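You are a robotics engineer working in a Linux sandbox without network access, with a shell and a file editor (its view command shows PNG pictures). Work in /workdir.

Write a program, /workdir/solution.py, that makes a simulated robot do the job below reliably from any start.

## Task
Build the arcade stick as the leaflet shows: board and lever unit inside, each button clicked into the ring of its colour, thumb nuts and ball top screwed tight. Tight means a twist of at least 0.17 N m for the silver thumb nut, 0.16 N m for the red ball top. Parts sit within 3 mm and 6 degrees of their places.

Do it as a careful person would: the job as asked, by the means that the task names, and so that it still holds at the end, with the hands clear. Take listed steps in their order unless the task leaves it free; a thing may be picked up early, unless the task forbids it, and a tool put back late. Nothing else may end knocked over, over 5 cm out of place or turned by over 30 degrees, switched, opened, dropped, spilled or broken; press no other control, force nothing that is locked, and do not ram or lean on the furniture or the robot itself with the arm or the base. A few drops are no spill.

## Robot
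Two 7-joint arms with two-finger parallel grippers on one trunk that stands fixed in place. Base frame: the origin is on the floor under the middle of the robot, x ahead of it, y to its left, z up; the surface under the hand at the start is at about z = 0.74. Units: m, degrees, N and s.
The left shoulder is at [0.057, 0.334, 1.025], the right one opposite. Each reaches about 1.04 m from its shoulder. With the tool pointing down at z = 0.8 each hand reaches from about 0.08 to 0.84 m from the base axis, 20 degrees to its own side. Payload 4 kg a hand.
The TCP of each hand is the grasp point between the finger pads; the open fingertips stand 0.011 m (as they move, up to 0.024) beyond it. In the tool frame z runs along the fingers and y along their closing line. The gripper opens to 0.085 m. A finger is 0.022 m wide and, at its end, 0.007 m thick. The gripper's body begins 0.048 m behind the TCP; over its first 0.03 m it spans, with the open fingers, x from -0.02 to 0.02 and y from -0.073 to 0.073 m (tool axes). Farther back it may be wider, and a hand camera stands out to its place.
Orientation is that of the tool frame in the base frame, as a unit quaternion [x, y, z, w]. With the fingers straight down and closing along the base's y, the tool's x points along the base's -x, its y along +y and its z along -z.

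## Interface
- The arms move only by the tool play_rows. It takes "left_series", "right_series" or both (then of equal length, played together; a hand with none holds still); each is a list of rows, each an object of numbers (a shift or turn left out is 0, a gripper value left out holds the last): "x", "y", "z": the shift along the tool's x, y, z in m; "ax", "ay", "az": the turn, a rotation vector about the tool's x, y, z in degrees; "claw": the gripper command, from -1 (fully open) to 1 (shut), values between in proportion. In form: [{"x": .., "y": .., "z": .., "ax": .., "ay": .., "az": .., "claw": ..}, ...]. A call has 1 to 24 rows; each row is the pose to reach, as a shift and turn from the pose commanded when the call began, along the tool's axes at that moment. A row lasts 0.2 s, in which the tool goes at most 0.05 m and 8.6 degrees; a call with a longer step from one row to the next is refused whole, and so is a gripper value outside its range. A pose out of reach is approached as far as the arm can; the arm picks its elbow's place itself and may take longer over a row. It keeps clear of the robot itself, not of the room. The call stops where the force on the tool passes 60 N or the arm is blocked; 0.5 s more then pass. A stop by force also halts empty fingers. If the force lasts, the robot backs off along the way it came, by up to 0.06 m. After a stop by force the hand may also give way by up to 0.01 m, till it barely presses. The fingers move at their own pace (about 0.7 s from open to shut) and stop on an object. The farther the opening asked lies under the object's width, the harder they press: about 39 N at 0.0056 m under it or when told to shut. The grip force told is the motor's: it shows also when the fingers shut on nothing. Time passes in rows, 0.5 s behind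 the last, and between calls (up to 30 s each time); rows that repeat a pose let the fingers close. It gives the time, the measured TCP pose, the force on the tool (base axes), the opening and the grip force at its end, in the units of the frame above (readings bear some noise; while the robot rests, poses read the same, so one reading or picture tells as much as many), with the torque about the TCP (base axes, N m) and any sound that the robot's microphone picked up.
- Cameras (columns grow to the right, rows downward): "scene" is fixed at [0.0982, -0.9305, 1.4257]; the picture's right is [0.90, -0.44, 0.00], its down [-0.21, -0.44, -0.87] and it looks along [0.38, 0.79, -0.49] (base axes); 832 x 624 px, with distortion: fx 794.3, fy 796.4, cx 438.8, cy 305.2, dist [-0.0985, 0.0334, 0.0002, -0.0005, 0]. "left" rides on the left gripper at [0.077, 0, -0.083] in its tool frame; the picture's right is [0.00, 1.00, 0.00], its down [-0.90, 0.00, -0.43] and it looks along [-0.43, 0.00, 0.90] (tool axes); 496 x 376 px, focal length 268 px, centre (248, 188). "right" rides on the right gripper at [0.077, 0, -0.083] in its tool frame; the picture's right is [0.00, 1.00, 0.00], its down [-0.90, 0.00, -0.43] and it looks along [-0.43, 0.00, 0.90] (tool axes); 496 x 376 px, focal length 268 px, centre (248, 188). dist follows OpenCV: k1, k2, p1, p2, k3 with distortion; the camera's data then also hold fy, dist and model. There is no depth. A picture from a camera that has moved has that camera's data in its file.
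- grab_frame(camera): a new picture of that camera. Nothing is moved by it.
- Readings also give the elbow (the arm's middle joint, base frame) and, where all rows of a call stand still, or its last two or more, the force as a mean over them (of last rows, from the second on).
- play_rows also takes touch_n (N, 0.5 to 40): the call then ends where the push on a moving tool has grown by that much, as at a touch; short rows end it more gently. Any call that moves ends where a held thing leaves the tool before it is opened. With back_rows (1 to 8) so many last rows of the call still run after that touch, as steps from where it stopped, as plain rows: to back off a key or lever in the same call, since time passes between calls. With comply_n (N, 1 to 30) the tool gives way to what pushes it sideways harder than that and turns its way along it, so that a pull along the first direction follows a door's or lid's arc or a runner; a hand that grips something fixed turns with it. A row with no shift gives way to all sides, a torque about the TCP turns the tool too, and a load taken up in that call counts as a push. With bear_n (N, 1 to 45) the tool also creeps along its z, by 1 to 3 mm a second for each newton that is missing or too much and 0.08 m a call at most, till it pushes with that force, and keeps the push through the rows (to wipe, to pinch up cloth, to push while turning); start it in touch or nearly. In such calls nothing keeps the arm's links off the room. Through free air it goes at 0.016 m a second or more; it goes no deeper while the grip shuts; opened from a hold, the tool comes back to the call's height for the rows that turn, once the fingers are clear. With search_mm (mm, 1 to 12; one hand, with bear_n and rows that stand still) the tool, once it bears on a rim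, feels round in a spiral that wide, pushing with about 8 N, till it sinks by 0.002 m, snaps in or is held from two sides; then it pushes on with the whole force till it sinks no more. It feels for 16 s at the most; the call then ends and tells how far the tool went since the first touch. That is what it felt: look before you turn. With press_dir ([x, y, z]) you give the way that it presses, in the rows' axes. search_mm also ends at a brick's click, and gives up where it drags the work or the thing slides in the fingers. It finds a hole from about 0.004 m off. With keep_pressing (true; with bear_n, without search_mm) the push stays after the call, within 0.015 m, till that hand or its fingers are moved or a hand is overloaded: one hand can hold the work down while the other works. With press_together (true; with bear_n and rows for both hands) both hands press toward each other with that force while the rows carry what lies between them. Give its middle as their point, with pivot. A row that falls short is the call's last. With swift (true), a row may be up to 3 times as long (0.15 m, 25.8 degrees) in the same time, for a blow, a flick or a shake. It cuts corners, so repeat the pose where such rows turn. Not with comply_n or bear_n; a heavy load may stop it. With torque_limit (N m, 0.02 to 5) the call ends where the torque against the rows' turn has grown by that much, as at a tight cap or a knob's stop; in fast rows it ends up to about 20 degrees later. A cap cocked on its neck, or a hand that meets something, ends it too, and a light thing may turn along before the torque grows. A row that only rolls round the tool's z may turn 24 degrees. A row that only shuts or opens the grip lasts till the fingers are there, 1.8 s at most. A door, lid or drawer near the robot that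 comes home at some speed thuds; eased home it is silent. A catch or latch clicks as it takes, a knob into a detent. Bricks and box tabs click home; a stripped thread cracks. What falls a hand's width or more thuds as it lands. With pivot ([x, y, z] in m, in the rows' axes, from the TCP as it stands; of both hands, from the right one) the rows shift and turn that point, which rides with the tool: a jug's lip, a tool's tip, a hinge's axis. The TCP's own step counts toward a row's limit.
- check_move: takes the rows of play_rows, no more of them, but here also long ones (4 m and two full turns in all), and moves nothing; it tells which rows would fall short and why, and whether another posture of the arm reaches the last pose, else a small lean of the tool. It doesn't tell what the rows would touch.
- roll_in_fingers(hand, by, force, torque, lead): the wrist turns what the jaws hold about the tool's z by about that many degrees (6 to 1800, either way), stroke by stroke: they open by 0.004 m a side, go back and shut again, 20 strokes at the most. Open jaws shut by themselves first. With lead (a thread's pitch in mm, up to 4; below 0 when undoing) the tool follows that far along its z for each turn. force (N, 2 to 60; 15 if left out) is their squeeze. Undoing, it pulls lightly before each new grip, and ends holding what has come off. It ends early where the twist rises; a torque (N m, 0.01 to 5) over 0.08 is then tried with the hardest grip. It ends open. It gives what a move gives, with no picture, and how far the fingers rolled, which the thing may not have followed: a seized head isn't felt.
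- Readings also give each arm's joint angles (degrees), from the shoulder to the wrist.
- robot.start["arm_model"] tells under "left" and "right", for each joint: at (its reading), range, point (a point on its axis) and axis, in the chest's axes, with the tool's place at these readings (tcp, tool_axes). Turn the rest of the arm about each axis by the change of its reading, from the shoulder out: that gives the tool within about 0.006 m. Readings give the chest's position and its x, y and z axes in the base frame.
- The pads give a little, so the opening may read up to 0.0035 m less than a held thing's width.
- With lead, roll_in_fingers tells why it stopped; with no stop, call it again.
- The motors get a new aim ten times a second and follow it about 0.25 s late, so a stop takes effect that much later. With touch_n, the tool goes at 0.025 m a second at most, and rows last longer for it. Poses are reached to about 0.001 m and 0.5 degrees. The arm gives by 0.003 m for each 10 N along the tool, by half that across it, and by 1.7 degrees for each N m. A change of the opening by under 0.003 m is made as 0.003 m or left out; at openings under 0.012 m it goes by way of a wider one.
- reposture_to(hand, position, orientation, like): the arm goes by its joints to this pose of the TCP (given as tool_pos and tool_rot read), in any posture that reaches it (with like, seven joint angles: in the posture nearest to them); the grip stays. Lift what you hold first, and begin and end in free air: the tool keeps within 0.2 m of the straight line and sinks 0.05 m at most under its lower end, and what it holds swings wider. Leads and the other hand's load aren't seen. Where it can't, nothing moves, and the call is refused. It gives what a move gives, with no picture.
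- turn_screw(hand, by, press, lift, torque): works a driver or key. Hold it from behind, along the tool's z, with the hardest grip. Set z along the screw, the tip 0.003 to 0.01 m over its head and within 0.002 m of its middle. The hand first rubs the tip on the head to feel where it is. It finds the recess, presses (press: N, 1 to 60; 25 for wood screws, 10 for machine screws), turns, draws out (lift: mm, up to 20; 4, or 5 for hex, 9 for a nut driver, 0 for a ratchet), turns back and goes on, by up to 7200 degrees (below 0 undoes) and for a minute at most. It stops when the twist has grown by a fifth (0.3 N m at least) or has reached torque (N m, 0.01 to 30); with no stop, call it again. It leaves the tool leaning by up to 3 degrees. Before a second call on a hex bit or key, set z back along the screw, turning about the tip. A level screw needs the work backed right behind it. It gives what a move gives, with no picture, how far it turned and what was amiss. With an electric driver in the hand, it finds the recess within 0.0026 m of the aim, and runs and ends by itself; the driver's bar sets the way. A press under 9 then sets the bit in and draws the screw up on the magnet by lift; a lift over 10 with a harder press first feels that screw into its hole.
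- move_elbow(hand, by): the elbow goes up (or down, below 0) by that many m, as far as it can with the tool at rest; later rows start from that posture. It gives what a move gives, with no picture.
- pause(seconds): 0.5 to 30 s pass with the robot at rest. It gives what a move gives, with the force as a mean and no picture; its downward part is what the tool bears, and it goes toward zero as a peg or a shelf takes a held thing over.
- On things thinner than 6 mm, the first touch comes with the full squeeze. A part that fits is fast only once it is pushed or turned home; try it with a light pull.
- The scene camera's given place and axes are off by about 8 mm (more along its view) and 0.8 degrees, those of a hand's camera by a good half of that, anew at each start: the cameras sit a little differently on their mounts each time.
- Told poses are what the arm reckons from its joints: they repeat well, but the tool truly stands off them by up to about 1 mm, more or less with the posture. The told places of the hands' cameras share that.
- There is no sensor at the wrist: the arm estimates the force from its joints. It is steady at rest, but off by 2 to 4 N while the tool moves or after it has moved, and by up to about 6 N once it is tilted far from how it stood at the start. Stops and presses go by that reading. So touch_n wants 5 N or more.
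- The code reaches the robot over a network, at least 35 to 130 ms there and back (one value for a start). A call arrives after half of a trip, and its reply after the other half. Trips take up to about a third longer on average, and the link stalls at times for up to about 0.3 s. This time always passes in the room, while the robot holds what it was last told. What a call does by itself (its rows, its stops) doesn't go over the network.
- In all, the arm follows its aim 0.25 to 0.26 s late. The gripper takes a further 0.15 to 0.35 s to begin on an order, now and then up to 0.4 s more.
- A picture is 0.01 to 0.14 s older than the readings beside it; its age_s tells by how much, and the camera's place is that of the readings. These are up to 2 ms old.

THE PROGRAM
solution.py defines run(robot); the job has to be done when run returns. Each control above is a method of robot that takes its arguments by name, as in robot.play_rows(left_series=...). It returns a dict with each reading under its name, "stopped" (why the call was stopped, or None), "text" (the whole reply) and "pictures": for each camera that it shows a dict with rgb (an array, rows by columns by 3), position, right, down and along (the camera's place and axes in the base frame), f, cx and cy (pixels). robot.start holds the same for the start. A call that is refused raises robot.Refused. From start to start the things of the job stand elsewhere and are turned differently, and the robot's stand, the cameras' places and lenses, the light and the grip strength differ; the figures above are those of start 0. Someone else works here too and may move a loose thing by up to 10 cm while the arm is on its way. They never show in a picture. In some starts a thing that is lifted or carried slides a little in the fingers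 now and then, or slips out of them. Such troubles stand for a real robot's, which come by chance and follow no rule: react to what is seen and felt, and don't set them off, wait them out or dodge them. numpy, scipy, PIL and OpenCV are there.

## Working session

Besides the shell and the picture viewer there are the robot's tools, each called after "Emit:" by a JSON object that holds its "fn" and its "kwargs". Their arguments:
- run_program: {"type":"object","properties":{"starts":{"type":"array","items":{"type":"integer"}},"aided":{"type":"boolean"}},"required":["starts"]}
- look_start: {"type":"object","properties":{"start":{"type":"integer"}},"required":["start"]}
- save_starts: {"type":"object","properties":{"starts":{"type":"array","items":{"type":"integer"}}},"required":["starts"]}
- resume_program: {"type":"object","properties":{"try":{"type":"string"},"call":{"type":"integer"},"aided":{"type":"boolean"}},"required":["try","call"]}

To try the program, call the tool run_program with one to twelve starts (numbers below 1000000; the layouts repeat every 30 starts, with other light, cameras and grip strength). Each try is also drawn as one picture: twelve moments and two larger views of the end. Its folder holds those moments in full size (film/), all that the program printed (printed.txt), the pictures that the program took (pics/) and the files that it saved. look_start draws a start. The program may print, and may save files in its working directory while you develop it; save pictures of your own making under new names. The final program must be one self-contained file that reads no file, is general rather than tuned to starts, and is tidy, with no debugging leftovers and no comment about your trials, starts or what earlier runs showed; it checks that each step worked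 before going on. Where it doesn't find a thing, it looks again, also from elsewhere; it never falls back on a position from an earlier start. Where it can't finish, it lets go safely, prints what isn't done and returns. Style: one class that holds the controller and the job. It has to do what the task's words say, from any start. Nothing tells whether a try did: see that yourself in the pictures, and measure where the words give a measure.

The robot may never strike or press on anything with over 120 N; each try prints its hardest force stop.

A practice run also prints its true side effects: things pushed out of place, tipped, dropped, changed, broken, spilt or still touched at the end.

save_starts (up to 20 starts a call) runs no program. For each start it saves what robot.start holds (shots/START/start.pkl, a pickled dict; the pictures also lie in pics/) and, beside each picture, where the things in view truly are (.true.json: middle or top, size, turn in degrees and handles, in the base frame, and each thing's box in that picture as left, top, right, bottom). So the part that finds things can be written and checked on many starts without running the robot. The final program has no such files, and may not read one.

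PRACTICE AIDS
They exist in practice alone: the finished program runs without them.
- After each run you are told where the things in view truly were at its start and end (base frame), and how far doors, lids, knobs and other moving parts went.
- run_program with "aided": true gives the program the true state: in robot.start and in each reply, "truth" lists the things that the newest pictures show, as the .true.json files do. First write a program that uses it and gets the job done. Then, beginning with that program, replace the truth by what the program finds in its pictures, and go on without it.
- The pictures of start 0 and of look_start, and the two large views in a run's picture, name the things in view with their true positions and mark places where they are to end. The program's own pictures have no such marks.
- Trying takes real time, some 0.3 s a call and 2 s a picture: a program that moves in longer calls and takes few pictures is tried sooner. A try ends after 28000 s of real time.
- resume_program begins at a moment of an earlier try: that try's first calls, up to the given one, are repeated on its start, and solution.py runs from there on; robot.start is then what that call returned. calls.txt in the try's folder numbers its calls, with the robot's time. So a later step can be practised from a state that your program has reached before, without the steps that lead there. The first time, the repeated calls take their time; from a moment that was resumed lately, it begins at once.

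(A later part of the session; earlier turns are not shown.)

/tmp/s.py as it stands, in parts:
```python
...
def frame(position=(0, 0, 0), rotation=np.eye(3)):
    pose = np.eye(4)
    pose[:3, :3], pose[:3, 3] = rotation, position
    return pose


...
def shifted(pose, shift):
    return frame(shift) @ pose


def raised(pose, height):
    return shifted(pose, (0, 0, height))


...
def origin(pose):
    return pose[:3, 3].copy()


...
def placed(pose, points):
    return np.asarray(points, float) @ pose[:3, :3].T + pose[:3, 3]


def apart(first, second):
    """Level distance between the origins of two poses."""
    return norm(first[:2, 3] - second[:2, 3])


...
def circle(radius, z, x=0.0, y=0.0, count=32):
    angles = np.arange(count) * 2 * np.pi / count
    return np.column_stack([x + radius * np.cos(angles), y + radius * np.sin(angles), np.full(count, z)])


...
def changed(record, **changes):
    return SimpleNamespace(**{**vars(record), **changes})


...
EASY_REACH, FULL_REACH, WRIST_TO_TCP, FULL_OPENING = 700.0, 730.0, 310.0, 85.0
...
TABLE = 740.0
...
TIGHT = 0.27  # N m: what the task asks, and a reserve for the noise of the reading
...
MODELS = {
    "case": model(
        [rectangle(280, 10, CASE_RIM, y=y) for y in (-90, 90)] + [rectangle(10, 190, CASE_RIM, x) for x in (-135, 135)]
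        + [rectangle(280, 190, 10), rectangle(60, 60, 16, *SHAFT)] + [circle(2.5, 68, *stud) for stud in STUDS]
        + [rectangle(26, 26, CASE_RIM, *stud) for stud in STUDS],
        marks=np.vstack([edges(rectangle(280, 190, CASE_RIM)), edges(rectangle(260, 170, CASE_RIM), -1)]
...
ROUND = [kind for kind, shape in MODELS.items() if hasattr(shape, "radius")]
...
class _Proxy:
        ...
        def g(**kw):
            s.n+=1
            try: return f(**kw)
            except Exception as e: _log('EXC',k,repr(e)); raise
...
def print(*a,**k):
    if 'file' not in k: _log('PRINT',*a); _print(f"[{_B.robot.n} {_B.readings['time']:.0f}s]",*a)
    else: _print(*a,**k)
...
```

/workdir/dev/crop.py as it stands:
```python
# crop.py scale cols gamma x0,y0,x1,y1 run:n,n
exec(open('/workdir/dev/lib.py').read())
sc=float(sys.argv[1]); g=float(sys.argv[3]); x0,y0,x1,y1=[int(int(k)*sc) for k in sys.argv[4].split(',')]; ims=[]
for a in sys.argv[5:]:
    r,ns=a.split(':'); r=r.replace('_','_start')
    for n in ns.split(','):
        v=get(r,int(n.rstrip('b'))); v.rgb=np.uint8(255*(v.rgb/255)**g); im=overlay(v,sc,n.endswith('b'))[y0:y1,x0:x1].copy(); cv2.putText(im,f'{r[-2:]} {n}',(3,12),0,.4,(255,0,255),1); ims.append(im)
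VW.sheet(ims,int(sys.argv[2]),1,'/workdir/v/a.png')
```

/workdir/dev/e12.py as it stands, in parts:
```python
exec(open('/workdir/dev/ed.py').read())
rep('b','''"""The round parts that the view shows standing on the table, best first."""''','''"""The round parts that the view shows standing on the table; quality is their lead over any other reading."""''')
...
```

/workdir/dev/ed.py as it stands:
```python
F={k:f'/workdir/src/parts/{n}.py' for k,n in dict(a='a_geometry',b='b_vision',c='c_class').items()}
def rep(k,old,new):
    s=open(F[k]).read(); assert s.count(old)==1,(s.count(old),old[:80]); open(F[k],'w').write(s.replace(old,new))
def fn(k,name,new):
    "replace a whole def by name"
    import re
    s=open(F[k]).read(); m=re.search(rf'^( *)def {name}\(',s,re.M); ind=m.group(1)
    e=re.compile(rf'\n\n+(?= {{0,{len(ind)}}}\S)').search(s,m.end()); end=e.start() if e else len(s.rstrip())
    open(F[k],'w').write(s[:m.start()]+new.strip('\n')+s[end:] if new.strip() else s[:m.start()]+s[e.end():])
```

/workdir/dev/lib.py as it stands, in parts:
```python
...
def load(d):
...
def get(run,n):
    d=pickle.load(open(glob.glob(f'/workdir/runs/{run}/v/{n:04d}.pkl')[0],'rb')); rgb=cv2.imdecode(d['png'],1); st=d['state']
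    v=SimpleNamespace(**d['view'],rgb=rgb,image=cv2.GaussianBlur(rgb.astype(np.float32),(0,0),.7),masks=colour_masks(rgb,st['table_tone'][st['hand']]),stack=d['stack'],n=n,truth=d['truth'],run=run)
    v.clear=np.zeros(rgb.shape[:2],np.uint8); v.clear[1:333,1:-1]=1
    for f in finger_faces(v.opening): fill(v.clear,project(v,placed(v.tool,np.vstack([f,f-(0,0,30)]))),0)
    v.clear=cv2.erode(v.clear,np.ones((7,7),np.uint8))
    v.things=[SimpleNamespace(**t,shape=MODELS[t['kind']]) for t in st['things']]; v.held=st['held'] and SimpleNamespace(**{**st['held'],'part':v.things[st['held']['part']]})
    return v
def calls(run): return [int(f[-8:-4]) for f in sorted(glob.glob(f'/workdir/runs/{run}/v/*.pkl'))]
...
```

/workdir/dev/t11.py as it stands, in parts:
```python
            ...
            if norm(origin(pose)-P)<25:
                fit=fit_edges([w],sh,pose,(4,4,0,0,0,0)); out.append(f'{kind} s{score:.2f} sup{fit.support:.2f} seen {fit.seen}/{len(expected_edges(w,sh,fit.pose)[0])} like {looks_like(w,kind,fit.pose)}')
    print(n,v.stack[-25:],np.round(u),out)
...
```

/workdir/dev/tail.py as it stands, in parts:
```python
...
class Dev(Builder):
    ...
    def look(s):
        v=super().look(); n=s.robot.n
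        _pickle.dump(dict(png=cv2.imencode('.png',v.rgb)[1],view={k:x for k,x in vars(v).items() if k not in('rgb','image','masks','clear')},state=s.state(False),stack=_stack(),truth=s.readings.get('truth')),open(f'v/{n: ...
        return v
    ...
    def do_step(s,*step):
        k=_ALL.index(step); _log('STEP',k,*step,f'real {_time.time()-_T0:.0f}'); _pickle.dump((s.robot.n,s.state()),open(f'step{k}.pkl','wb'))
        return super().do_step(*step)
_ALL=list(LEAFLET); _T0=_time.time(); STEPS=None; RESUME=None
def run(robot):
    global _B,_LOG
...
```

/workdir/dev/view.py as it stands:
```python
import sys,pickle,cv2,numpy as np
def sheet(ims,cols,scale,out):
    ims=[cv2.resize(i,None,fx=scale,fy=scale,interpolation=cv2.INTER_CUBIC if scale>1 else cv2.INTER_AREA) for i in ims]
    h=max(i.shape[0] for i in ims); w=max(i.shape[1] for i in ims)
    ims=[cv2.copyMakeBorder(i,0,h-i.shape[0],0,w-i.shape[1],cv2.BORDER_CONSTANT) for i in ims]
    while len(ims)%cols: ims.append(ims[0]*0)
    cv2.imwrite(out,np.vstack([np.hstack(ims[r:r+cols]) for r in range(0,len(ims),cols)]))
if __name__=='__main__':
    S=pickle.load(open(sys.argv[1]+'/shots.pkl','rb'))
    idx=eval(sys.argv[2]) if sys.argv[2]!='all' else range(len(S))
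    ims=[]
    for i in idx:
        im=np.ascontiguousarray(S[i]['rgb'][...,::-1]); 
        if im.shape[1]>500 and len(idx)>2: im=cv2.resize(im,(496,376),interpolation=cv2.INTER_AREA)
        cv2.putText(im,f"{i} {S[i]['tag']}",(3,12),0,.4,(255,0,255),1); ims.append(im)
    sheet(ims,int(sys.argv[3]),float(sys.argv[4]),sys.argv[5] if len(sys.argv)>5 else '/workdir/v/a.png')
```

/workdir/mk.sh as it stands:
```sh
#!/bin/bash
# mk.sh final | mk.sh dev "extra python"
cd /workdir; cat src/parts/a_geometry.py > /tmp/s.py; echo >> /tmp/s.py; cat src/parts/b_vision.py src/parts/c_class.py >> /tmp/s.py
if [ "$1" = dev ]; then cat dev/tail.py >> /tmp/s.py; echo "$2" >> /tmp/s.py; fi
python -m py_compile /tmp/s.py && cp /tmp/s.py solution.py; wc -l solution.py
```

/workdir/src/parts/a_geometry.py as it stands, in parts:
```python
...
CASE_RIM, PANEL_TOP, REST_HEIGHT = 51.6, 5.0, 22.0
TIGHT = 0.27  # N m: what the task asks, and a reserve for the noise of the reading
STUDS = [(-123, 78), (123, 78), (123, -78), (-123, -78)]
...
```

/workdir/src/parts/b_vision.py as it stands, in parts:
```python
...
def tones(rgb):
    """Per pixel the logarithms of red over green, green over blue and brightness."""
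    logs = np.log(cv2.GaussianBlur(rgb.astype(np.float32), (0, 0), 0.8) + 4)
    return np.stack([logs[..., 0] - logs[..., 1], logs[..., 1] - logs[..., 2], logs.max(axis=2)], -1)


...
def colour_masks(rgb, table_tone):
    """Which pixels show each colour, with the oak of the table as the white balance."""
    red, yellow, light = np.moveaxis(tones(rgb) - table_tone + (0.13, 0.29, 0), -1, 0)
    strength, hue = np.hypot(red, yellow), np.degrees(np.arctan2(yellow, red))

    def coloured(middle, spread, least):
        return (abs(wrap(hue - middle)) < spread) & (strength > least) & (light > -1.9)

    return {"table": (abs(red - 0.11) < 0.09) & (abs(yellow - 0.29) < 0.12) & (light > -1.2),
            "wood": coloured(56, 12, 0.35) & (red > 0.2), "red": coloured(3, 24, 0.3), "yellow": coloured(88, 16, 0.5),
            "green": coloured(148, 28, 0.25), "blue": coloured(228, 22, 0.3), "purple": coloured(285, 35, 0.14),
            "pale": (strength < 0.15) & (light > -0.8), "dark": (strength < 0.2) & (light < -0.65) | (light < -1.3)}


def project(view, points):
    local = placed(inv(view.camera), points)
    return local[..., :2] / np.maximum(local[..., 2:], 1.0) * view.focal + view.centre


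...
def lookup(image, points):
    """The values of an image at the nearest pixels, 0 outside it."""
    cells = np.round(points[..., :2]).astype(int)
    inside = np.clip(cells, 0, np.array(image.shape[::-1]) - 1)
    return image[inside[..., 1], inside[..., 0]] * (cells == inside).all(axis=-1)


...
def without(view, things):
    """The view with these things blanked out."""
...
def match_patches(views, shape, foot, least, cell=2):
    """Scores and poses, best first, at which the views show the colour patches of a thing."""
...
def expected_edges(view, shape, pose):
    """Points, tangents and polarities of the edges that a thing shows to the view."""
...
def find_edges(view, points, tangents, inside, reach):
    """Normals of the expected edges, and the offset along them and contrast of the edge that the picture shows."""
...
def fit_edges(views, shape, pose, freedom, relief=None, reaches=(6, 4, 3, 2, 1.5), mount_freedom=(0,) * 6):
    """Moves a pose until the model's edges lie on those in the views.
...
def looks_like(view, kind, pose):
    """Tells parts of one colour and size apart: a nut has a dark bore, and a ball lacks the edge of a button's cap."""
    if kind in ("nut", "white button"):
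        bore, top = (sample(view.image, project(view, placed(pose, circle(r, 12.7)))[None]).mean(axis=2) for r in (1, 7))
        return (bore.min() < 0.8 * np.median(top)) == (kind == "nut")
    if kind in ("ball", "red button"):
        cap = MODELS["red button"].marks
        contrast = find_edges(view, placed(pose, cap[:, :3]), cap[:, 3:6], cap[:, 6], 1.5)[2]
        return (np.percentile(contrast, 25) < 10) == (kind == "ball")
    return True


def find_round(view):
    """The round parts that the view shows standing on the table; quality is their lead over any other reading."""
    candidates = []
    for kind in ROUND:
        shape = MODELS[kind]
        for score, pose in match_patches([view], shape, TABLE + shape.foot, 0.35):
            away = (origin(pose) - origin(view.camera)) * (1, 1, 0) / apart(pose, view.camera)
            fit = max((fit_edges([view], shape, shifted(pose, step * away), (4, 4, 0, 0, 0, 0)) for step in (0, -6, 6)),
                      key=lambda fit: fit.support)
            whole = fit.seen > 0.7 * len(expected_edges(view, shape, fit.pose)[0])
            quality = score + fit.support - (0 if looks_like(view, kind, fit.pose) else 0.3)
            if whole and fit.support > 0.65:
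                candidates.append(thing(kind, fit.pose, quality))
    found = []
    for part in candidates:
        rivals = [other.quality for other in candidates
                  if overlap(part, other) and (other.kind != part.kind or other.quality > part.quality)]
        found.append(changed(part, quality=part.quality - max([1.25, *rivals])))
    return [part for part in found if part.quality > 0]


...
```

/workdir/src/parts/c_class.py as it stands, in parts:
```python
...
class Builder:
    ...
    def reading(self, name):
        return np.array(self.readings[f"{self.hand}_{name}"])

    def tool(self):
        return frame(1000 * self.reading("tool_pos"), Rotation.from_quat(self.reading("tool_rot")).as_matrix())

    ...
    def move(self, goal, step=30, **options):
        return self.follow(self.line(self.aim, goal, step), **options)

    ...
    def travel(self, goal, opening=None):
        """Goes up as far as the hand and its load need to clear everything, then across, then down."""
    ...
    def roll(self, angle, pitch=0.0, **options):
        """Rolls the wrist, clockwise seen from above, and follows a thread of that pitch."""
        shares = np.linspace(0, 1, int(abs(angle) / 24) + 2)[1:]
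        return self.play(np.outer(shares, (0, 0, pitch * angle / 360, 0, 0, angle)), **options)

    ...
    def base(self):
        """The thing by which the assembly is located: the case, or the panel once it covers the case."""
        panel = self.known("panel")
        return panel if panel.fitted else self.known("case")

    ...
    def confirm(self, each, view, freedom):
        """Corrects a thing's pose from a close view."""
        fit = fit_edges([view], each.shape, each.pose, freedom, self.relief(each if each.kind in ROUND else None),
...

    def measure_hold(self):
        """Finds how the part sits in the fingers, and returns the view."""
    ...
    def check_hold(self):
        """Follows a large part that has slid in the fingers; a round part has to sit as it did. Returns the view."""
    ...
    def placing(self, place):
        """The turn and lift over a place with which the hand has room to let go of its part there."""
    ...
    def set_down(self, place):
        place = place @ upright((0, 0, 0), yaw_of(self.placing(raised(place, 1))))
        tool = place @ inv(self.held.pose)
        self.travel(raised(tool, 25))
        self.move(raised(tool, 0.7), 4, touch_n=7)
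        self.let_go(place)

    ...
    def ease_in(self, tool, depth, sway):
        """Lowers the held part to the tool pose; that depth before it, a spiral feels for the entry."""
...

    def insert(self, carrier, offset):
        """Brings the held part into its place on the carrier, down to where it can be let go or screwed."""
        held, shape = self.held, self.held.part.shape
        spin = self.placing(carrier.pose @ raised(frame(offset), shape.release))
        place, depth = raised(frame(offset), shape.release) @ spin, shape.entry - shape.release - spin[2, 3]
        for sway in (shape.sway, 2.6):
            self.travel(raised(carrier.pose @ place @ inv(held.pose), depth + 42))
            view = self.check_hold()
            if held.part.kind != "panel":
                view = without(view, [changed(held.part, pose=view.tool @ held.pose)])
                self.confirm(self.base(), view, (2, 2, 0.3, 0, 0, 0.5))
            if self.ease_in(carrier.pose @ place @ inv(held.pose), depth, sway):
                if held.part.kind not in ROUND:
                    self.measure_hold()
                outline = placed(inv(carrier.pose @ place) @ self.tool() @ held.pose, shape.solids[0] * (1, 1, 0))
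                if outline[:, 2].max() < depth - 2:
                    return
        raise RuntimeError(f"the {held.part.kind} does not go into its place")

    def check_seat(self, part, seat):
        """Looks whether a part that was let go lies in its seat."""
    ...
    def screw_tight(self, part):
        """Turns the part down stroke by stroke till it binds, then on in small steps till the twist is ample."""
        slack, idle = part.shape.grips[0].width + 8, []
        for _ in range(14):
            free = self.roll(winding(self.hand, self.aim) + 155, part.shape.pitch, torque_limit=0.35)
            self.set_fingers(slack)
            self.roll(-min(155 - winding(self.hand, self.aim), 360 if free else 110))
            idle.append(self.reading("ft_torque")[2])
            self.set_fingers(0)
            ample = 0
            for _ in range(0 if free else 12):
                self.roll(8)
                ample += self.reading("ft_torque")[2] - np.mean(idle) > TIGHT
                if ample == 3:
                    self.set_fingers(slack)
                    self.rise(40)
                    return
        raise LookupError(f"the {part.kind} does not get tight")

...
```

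View /workdir/v/a.png

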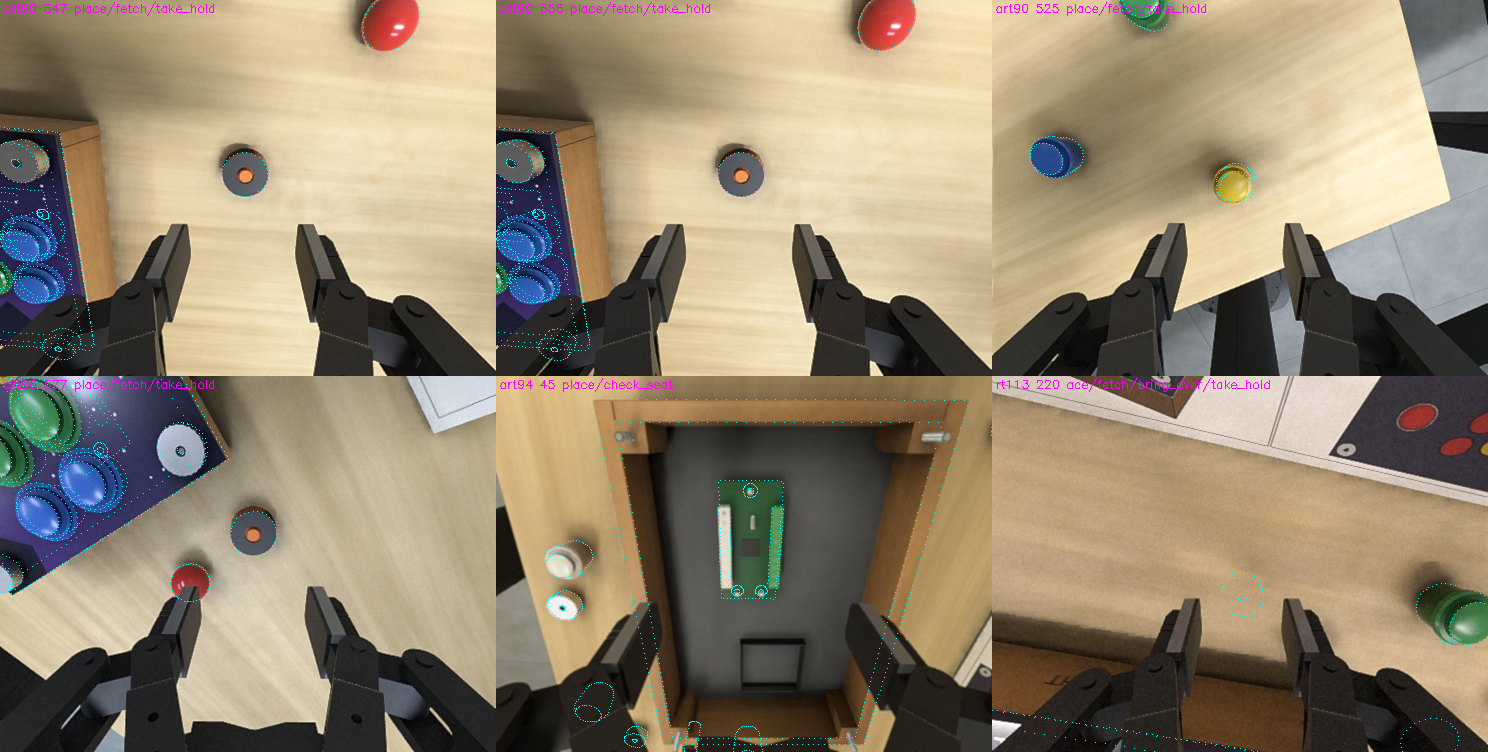

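```bash
cd /workdir && cat > dev/t12.py <<'EOF'
exec(open('/workdir/dev/lib.py').read())
for a in sys.argv[1:]:
  run,ns=a.split(':'); run=run.replace('_','_start')
  for n in ns.split(','):
    v=get(run,int(n)); w=without(v,[e for e in v.things if e.kind not in (*ROUND,'spool')]); print(run,n)
    for kind in ROUND:
        sh=MODELS[kind]
        for score,pose in match_patches([w],sh,TABLE+sh.foot,0.15):
            if norm(origin(pose)[:2]-v.tool[:2,3])<30:
                fit=fit_edges([w],sh,pose,(4,4,0,0,0,0)); u=project(v,placed(fit.pose,(sh.radius*.65,0,sh.face))).astype(int)
                d=pickle.load(open(f'/workdir/runs/{run}/v/{int(n):04d}.pkl','rb'))['state']
                print(f'  {kind} s{score:.2f} sup{fit.support:.2f} seen {fit.seen}/{len(expected_edges(w,sh,fit.pose)[0])} like {looks_like(w,kind,fit.pose)}',origin(fit.pose),tones(v.rgb)[u[1],u[0]]-d['table_tone'][d['hand']]+(.13,.29,0))
EOF
python dev/t12.py 023_90:647,656,525 023_96:577,587; python dev/crop.py 2.5 4 1 180,150,316,290 023_97:280b,283b,283,305b 023_100:340b 023_94:40b 023_90:607b,614b
```

```text
023_start90 647
  white button s0.33 sup0.28 seen 76/76 like True [684.61 -14.   740.  ] [0.48 0.51 0.04]
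  nut s0.30 sup0.23 seen 84/84 like False [679.94 -22.44 740.  ] [ 0.45  0.42 -0.13]
  nut s0.28 sup0.33 seen 84/84 like False [701.62  -7.81 740.  ] [ 0.24  0.31 -0.73]
  nut s0.22 sup0.24 seen 84/84 like True [674.04  -3.72 740.  ] [-0.01 -0.04 -0.63]
  washer s0.18 sup0.65 seen 34/34 like True [688.43 -15.69 753.  ] [-0.01 -0.03 -0.59]
023_start90 656
  white button s0.33 sup0.25 seen 76/76 like True [684.44 -15.61 740.  ] [0.46 0.51 0.18]
  nut s0.30 sup0.11 seen 84/84 like False [676.29 -24.79 740.  ] [ 0.01 -0.03 -0.52]
  nut s0.28 sup0.35 seen 84/84 like False [701.77  -7.84 740.  ] [ 0.22  0.29 -0.68]
  nut s0.22 sup0.29 seen 84/84 like True [674.    -2.92 740.  ] [-0.01 -0.03 -0.63]
  washer s0.16 sup0.65 seen 34/34 like True [688.53 -15.58 753.  ] [-0.02 -0.03 -0.58]
023_start90 525
  yellow button s0.99 sup0.63 seen 76/76 like True [ 490.9  -262.35  740.  ] [ 0.18  1.05 -0.16]
023_start96 577
  white button s0.34 sup0.22 seen 76/76 like True [716.41  67.43 740.  ] [-0.02 -0.04 -0.68]
  nut s0.30 sup0.31 seen 84/84 like False [715.39  58.27 740.  ] [-0.01 -0.02 -0.7 ]
  nut s0.26 sup0.35 seen 84/84 like False [702.73  71.39 740.  ] [0.52 0.56 0.16]
  nut s0.23 sup0.24 seen 84/84 like False [718.27  78.71 740.  ] [-0.   -0.01 -0.74]
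  cover s0.54 sup0.48 seen 50/50 like True [724.37  72.78 740.  ] [ 0.01 -0.02 -0.72]
  cover s0.36 sup0.40 seen 50/50 like True [706.74  84.37 740.  ] [-0.03 -0.04 -0.69]
  washer s0.55 sup0.62 seen 34/34 like True [713.01  74.66 753.  ] [-0.03 -0.03 -0.71]
023_start96 587
  white button s0.35 sup0.33 seen 76/76 like True [718.73  70.03 740.  ] [-0.02 -0.04 -0.71]
  nut s0.28 sup0.21 seen 84/84 like False [717.14  59.53 740.  ] [-0.03 -0.02 -0.7 ]
  nut s0.24 sup0.40 seen 84/84 like True [703.57  68.94 740.  ] [0.52 0.58 0.25]
  nut s0.24 sup0.23 seen 84/84 like False [715.9   80.32 740.  ] [-0.03 -0.03 -0.7 ]
  cover s0.46 sup0.20 seen 50/50 like True [721.12  80.92 740.  ] [ 0.04  0.   -0.74]
  cover s0.40 sup0.24 seen 50/50 like True [723.28  72.16 740.  ] [-0.03 -0.03 -0.7 ]
  washer s0.46 sup0.59 seen 34/34 like True [712.11  75.08 753.  ] [-0.02 -0.03 -0.69]
```

View /workdir/v/a.png

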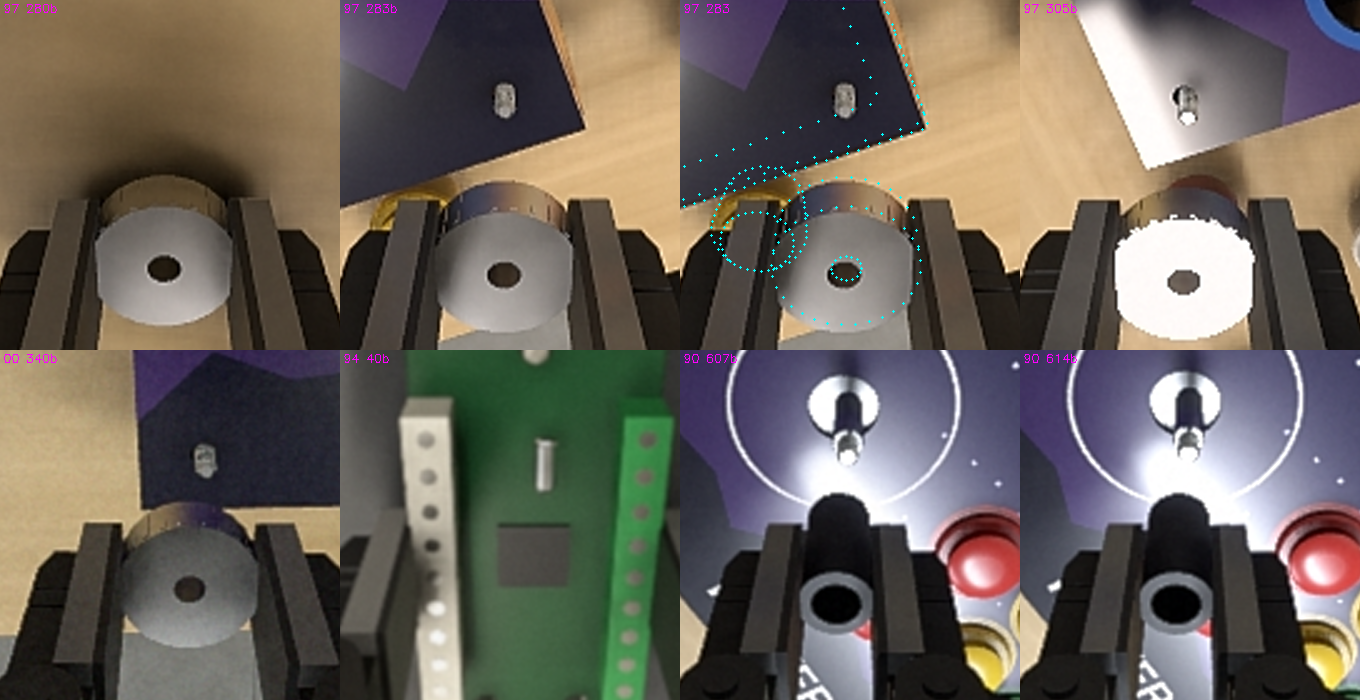

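```bash
cd /workdir && cat > dev/t13.py <<'EOF'
# benchmark find_round on the wide looks before grasps
exec(open('/workdir/dev/lib.py').read())
import os,collections; from multiprocessing import Pool
cv2.setNumThreads(1)
exec(os.environ.get('X',''))
def job(run):
    out=[]; ns=calls(run); V=[get(run,n) for n in ns]
    ever={(t.kind,*np.round(origin(t.pose)[:2]/2)*2) for v in V for t in v.things if t.kind in ROUND and not t.fitted and (t.quality>1.6 or 0.6<t.quality<=1.5 and run>'023')}
    for v in V:
        if not(v.stack.endswith('take_hold') and v.tool[2,3]>850): continue
        tg=min((t for t in v.things if not t.fitted and t.kind not in('spool','rest')),key=lambda t:apart(t.pose,v.tool))
        if tg.kind not in ROUND or apart(tg.pose,v.tool)>25: continue
        F=find_round(without(v,[e for e in v.things if e.kind not in (*ROUND,'spool')]))
        m=[f for f in F if apart(f.pose,tg.pose)<12 and f.kind==tg.kind]
        out.append(('hit',tg.kind,m[0].quality if m else -1,run,v.n))
        for f in F:
            if not any(k==f.kind and np.hypot(x-f.pose[0,3],y-f.pose[1,3])<12 for k,x,y in ever): out.append(('fp',f.kind,f.quality,run,v.n,origin(f.pose)[:2].round(),[k for k,x,y in ever if np.hypot(x-f.pose[0,3],y-f.pose[1,3])<25][:1]))
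    return out
runs=[os.path.basename(d) for p in sys.argv[1:] for d in sorted(glob.glob(f'/workdir/runs/{p}*'))]
R=sum(Pool(2).map(job,runs,1),[])
for k in ROUND:
    q=sorted((r[2],r[3][1:3]+r[3][9:],r[4]) for r in R if r[0]=='hit' and r[1]==k)
    if q: print(k,len(q),'med %.2f'%q[len(q)//2][0],'low',['%.2f %s:%d'%x for x in q[:4]])
fp=sorted((r for r in R if r[0]=='fp'),key=lambda r:-r[2]); print(len(fp),'fp'); [print('%s %.2f %s %d'%r[1:5],*r[5:]) for r in fp[:12]]
EOF
time python dev/t13.py 022 023
python - <<'EOF'
exec(open('/workdir/dev/ed.py').read())
rep('b','(light < -0.65)','(light < -0.3)')
rep('b','fit.support > 0.65:','fit.support > 0.55:')
EOF
python dev/t13.py 022 023
```

```text
red button 30 med 0.29 low ['-1.00 2390:501', '0.13 2278:112', '0.16 2390:421', '0.20 2282:149']
yellow button 21 med 0.56 low ['-1.00 2390:525', '0.28 2274:228', '0.30 2390:441', '0.42 2390:534']
green button 10 med 0.58 low ['0.51 23113:500', '0.54 2394:481', '0.55 2390:558', '0.57 2394:578']
blue button 10 med 0.54 low ['0.24 2390:578', '0.34 2396:531', '0.51 2397:572', '0.51 2390:481']
white button 25 med 0.53 low ['0.40 2270:91', '0.45 2394:405', '0.47 2274:143', '0.48 23113:410']
nut 63 med 0.62 low ['0.31 2391:202', '0.43 2396:265', '0.47 2391:291', '0.49 2394:276']
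cover 14 med 0.62 low ['0.30 2390:598', '0.30 2390:630', '0.54 2265:236', '0.57 2271:174']
washer 19 med 0.48 low ['-1.00 2390:647', '-1.00 2390:656', '-1.00 2390:665', '-1.00 2390:674']
ball 21 med 0.75 low ['0.64 2263:311', '0.67 2390:702', '0.69 2270:119', '0.70 2270:276']
4 fp
nut 0.29 022_start82 212 [416.  44.] []
ball 0.15 023_start90 138 [499. 319.] ['red button']
ball 0.13 023_start90 501 [500. 143.] ['red button']
ball 0.04 023_start94 421 [ 432. -158.] ['red button']
red button 30 med 0.29 low ['-1.00 2390:501', '0.13 2278:112', '0.16 2390:421', '0.20 2282:149']
yellow button 21 med 0.56 low ['0.28 2274:228', '0.30 2390:441', '0.37 2390:525', '0.42 2390:534']
green button 10 med 0.58 low ['0.51 23113:500', '0.54 2394:481', '0.55 2390:558', '0.57 2394:578']
blue button 10 med 0.54 low ['0.24 2390:578', '0.34 2396:531', '0.51 2397:572', '0.51 2390:481']
white button 25 med 0.50 low ['0.40 2270:91', '0.42 2263:165', '0.45 2394:405', '0.46 2390:381']
nut 63 med 0.61 low ['0.31 2391:202', '0.34 23114:191', '0.37 23114:237', '0.38 2397:274']
cover 14 med 0.63 low ['0.54 2265:236', '0.57 2271:174', '0.60 2260:246', '0.61 2397:672']
washer 19 med 0.49 low ['0.39 2390:647', '0.39 2390:656', '0.42 2390:674', '0.42 2390:665']
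ball 21 med 0.75 low ['0.62 2390:702', '0.64 2263:311', '0.69 2270:119', '0.70 2260:292']
5 fp
nut 0.29 022_start82 212 [416.  44.] []
ball 0.15 023_start90 138 [499. 319.] ['red button']
ball 0.13 023_start90 501 [500. 143.] ['red button']
ball 0.04 023_start94 421 [ 432. -158.] ['red button']
cover 0.01 023_start90 421 [515. 164.] ['red button']
real	1m6.001s
user	1m57.379s
sys	0m2.174s
```

```bash
cd /workdir && cat > dev/t14.py <<'EOF'
# ball / red button features
exec(open('/workdir/dev/lib.py').read())
import os; from multiprocessing import Pool
cv2.setNumThreads(1)
def job(run):
    out=[]; V=[get(run,n) for n in calls(run)]
    for v in V:
        w=without(v,[e for e in v.things if e.kind not in (*ROUND,'spool')])
        for t in v.things:
            if t.kind in('ball','red button') and not t.fitted and not(v.held and v.held.part is t) and not(run.endswith('74') and t.pose[0,3]<440):
                if not lookup(w.clear,project(w,origin(t.pose))): continue
                f={k:max((fit_edges([w],MODELS[k],t.pose,(4,4,0,0,0,0)),),key=lambda f:f.support) for k in('ball','red button')}
                if f[t.kind].support<.5 or f[t.kind].seen<.7*len(expected_edges(w,MODELS[t.kind],f[t.kind].pose)[0]): continue
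                cap=MODELS['red button'].marks
                c=[find_edges(v,placed(f[k].pose,cap[:,:3]),cap[:,3:6],cap[:,6],1.5)[2] for k in f]
                x,y=project(v,placed(t.pose,(0,0,20))).astype(int)
                out.append((t.kind,f['ball'].support,f['red button'].support,c,cv2.copyMakeBorder(v.rgb[...,::-1],60,60,60,60,0)[y+20:y+100,x+20:x+100],run,v.n))
    return out
runs=[os.path.basename(d) for p in sys.argv[1:] for d in sorted(glob.glob(f'/workdir/runs/{p}*'))]
R=sum(Pool(2).map(job,runs,1),[]); pickle.dump(R,open('/tmp/R.pkl','wb'))
for k in('ball','red button'):
    S=[r for r in R if r[0]==k]; print(k,len(S))
    for nm,f in dict(supball=lambda r:r[1],supbut=lambda r:r[2],diff=lambda r:r[2]-r[1],p25b=lambda r:np.percentile(r[3][0],25),p25=lambda r:np.percentile(r[3][1],25),p50b=lambda r:np.percentile(r[3][0],50),p50=lambda r:np.percentile(r[3][1],50)).items(): print('  ',nm,np.percentile([f(r) for r in S],[0,1,5,50,95,99,100]))
B=sorted([r for r in R if r[0]=='ball'],key=lambda r:-np.percentile(r[3][1],25))[:8]+sorted([r for r in R if r[0]!='ball'],key=lambda r:np.percentile(r[3][1],25))[:8]
ims=[cv2.resize(r[4],(160,160)) for r in B]; cv2.imwrite('/workdir/v/a.png',np.vstack([np.hstack(ims[:8]),np.hstack(ims[8:])]))
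EOF
python dev/t14.py 022 023
```

```text
ball 143
   supball [0.73 0.75 0.8  1.   1.   1.   1.  ]
   supbut [0.34 0.36 0.38 0.53 0.7  0.73 0.76]
   diff [-0.66 -0.64 -0.6  -0.43 -0.24 -0.18 -0.17]
   p25b [ 0.    0.    0.    1.56  7.45  9.91 10.41]
   p25 [ 0.    0.    0.    1.38  5.62  9.26 14.25]
   p50b [ 0.    0.81  1.86  4.62 47.91 55.52 56.64]
   p50 [ 0.    0.    0.98  3.59 45.43 54.98 55.71]
red button 198
   supball [0.39 0.42 0.48 0.64 0.97 1.   1.  ]
   supbut [0.62 0.66 0.71 0.86 0.95 0.97 0.97]
   diff [-0.24 -0.16 -0.12  0.2   0.4   0.47  0.51]
   p25b [ 0.    0.    2.63 24.35 53.72 65.62 70.84]
   p25 [ 2.03  3.68  9.89 24.27 55.   64.32 67.38]
   p50b [ 4.22 10.16 14.36 39.88 71.43 77.82 84.25]
   p50 [12.81 16.16 21.24 36.86 69.97 77.67 82.78]
```

View /workdir/v/a.png

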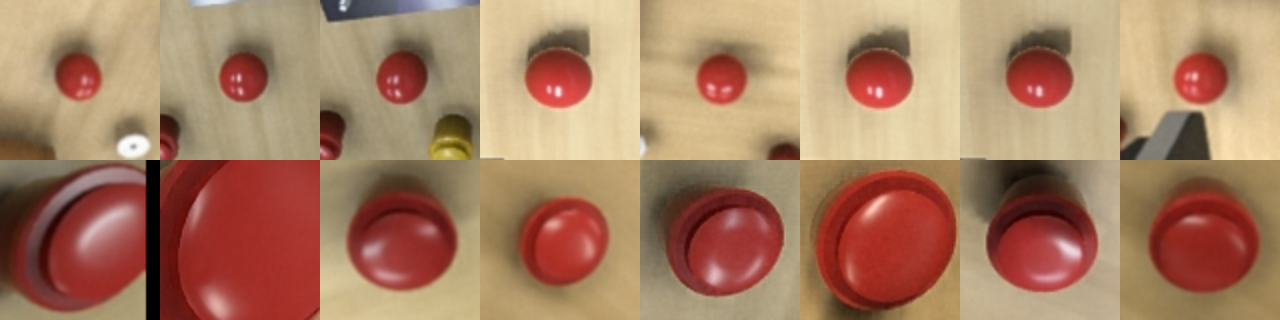

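```bash
cd /workdir && cat > dev/screws.py <<'EOF'
import sys,re,glob
for d in [d for p in sys.argv[1:] for d in sorted(glob.glob(f'/workdir/runs/{p}*'))]:
    out=[]; cur=None
    for l in open(d+'/log.txt'):
        if ' STEP ' in l: cur=dict(k=l.split()[3],z=[],t=[],n=0,stops=0,ang=0); out.append(cur)
        m=re.search(r'screw_tight/roll (\d+) \[ *(\S+) +(\S+) +(\S+) *\] y(\S+) .* Tz (\S+) w(\S+) g(\S+) J(\S+)',l)
        if m:
            cur['z'].append(float(m[4])); cur['stops']+='STOP' in l
            if float(m[8])>10:
                if m[1]=='1' and 'STOP' not in l and cur['stops']: cur['t'].append(m[6].replace('0.','.'))
                else: cur['n']+=1
        if cur and 'heard' in l and 'snap' not in l: cur['t'].append(l[l.index('heard'):][:20])
    print(d[-6:],' | '.join(f"{c['k']}: n{c['n']} s{c['stops']} dz{c['z'][0]-c['z'][-1]:.1f} {' '.join(c['t'])}" for c in out if c['z']))
EOF
python dev/screws.py 023; for s in 90 94 96 97 113; do tail -1 runs/023_start$s/log.txt; done; grep -h "ease_in/move" runs/023_start{90,94,96,97,113}/log.txt | grep STOP | cut -c1-150
```

```text
art100 3: n8 s1 dz4.5 -.03 -.34 .24 .33 .42 | 4: n8 s1 dz4.8 .01 -.15 .22 .17 .29 .5 .44 | 5: n8 s1 dz2.7 .34 .45 .5
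art105 
art113 3: n8 s1 dz4.7 .29 .1 .35 .63 .66 .46 | 4: n8 s1 dz4.0 .48 .53 .31 .37 .1 .22 .61 | 5: n8 s1 dz3.4 .08 .06 .3 .51 .59 .68 | 6: n8 s1 dz4.4 .34 .23 .09 .26 .52 .5 .61 | 19: n6 s1 dz5.2 .38 .38 .72
art114 
tart90 3: n8 s1 dz4.6 .03 .03 .53 .54 .31 .54 | 4: n8 s1 dz4.8 .37 .06 .67 .55 .46 | 5: n9 s2 dz4.9 .18 .16 .03 .2 .08 .15 .18 .12 .1 .07 .13 .22 .49 .62 .51 | 6: n8 s1 dz4.2 .46 .3 .22 .37 .56 .7 | 19: n6 s1 dz5.6 .35 1.09 .91 .8
tart91 3: n8 s1 dz4.2 .11 -.09 .45 .4 .5 | 4: n8 s1 dz5.7 .11 -.19 .36 .18 .3 .53 .53 | 5: n8 s1 dz4.1 .13 .53 .69 .56
tart92 
tart94 3: n8 s1 dz3.7 .42 .7 .79 | 4: n8 s1 dz4.5 .61 .58 .47 | 5: n8 s1 dz3.3 .03 .01 .28 .65 .58 .44 | 6: n8 s1 dz3.8 .59 .51 .6 | 19: n6 s1 dz5.4 .66 .67 .76
tart96 3: n8 s1 dz4.6 -.03 -.11 .43 .42 .49 | 4: n8 s1 dz3.4 .05 -.06 .34 .51 .36 | 5: n8 s1 dz4.7 .24 .05 .05 .36 .39 .45 | 6: n8 s1 dz5.2 .38 .28 -.07 -.1 .14 .57 | 19: n5 s1 dz3.1 .68 .69 .66
tart97 3: n8 s1 dz4.7 .14 -.15 .31 .44 .55 .47 | 4: n8 s1 dz5.1 .4 .35 .24 .2 .02 .33 | 5: n8 s1 dz4.7 .18 .1 .4 .6 .5 | 6: n8 s1 dz3.6 .46 .33 .2 .09 .4 .54 | 19: n6 s1 dz6.2 1.21 1.05 .7
764 1336s END real 2175
716 1278s END real 2081
657 1156s END real 1969
770 1387s END real 2203
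735 1287s END real 2087
331 630s l place/insert/ease_in/move 2 [578.6 380.3 836.7] y-64 l0 e [-1.  -0.9  6. ] F [1.3 0.  1.7] Tz 0.09 w23.0 g36 J-66 STOP stopped in row 2 (le
611 1047s l place/insert/ease_in/move 8 [646.3 330.3 861.5] y-125 l0 e [ 0.3  0.1 26.7] F [1.3 1.2 2.1] Tz 0.32 w14.1 g36 J-14 STOP stopped in row 3 (
616 1052s l place/insert/ease_in/move 5 [646.  330.4 861.4] y-125 l0 e [-0.1  0.1  2.1] F [1.7 1.3 3.3] Tz 0.3 w14.1 g36 J-14 STOP stopped in row 5 (l
200 345s l place/insert/ease_in/move 2 [500.7 239.2 835.5] y-68 l0 e [-2.3 -0.   5.7] F [ 0.7 -0.6  2.2] Tz 0.12 w23.2 g43 J-71 STOP stopped in row 2 
209 362s l place/insert/ease_in/move 2 [503.8 238.5 829.4] y-68 l0 e [ 0.6 -0.4 -0.4] F [ 1.5 -0.9  1.5] Tz 0.12 w23.2 g44 J-72 STOP stopped in row 2 
278 552s l place/insert/ease_in/move 2 [559.5 394.6 829.2] y-60 l0 e [-0.4 -0.9 -0.1] F [ 0.5 -2.2  1.8] Tz 0.02 w23.2 g42 J-70 STOP stopped in row 2 
564 980s l place/insert/ease_in/move 8 [628.  350.1 861.5] y-111 l0 e [ 1.  -0.2 26.9] F [-0.5 -0.8  1.8] Tz -0.04 w13.6 g42 J-43 STOP stopped in row 
184 336s l place/insert/ease_in/move 2 [692.9  50.2 829.5] y-158 l0 e [ 0.7 -0.8 -0.7] F [ 0.4 -1.4 -0.9] Tz 0.15 w24.1 g40 J-29 STOP stopped in row 2
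211 384s l place/insert/ease_in/move 2 [690.4  48.8 829.6] y-109 l0 e [ 0.5 -1.2 -0.3] F [ 2.1 -2.5  0.5] Tz 0.22 w23.1 g40 J-82 STOP stopped in row 2
400 776s l place/insert/ease_in/move 2 [528.3 293.5 829.6] y180 l0 e [-0.7 -0.9 -0.2] F [ 0.2  0.1 -0.3] Tz 0.19 w24.4 g40 J22 STOP stopped in row 2 (
422 797s l place/insert/ease_in/move 3 [535.5 181.8 833.1] y59 l0 e [ 0.3 -0.7  5.8] F [-1.8 -0.8  2.7] Tz 0.12 w26.7 g36 J124 STOP stopped in row 3 (
```

```bash
cd /workdir && cat > dev/e13.py <<'EOF'
exec(open('/workdir/dev/ed.py').read())
rep('b','''            quality = score + fit.support - (0 if looks_like(view, kind, fit.pose) else 0.3)
''','''            quality = score + fit.support - 0.3 * (not looks_like(view, kind, fit.pose)) - 0.2 * (kind == "ball")
''')
rep('b','25) < 10) ==','25) < 8) ==')
rep('a','TIGHT = 0.27 ','TIGHT = 0.22 ')
fn('c','insert','''
    def insert(self, carrier, offset):
        """Brings the held part into its place on the carrier, down to where it can be let go or screwed."""
        held, shape = self.held, self.held.part.shape
        spin = self.placing(carrier.pose @ raised(frame(offset), shape.release))
        place, depth = raised(frame(offset), shape.release) @ spin, shape.entry - shape.release - spin[2, 3]
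        for aside in [(0, 0, 0), *circle(0.8, 0, count=4)[[0, 2, 1, 3]]]:
            self.travel(raised(carrier.pose @ place @ inv(held.pose), depth + 42))
            view = self.check_hold()
            if held.part.kind != "panel":
                view = without(view, [changed(held.part, pose=view.tool @ held.pose)])
                self.confirm(self.base(), view, (2, 2, 0.3, 0, 0, 0.5))
            reached = self.ease_in(shifted(carrier.pose @ place @ inv(held.pose), aside), depth, shape.sway)
            if held.part.kind not in ROUND:
                self.measure_hold()
            outline = placed(inv(carrier.pose @ place) @ self.tool() @ held.pose, shape.solids[0] * (1, 1, 0))
            if outline[:, 2].max() < (depth - 2 if reached else 2) or not self.pull_clear(depth):
                return
        raise RuntimeError(f"the {held.part.kind} does not go into its place")
''')
rep('c','''    def insert(self''','''    def pull_clear(self, depth):
        """Draws the held part out with a light pull; a part that has caught in its place is left there."""
        start = self.aim
        clear = self.move(raised(start, depth + 5), 5, touch_n=10)
        if not clear:
            self.move(start, 3, touch_n=7)
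        return clear

    def insert(self''')
rep('c','''            ample = 0
            for _ in range(0 if free else 12):
                self.roll(8)
                ample += self.reading("ft_torque")[2] - np.mean(idle) > TIGHT
                if ample == 3:
''','''            surplus = 0
            for _ in range(0 if free else 12):
                self.roll(8)
                surplus = max(0, surplus + self.reading("ft_torque")[2] - np.mean(idle) - TIGHT)
                if surplus > 0.45:
''')
rep('c','''        self.travel(raised(tool, 25))
        self.move(raised(tool, 0.7), 4, touch_n=7)''','''        self.travel(raised(tool, 40))
        self.move(raised(tool, 0.7), 5, touch_n=7)''')
EOF
python dev/e13.py && python - <<'EOF'
s=open('/workdir/dev/tail.py').read()
s=s.replace("""        return super().do_step(*step)
""","""        super().do_step(*step)
        if step[0] in ('nut','cover','washer','ball'): s.travel(raised(s.aim,10),FULL_OPENING); s.look()
""")
open('/workdir/dev/tail.py','w').write(s)
EOF
./mk.sh dev ""
```

```text
1176 solution.py
```

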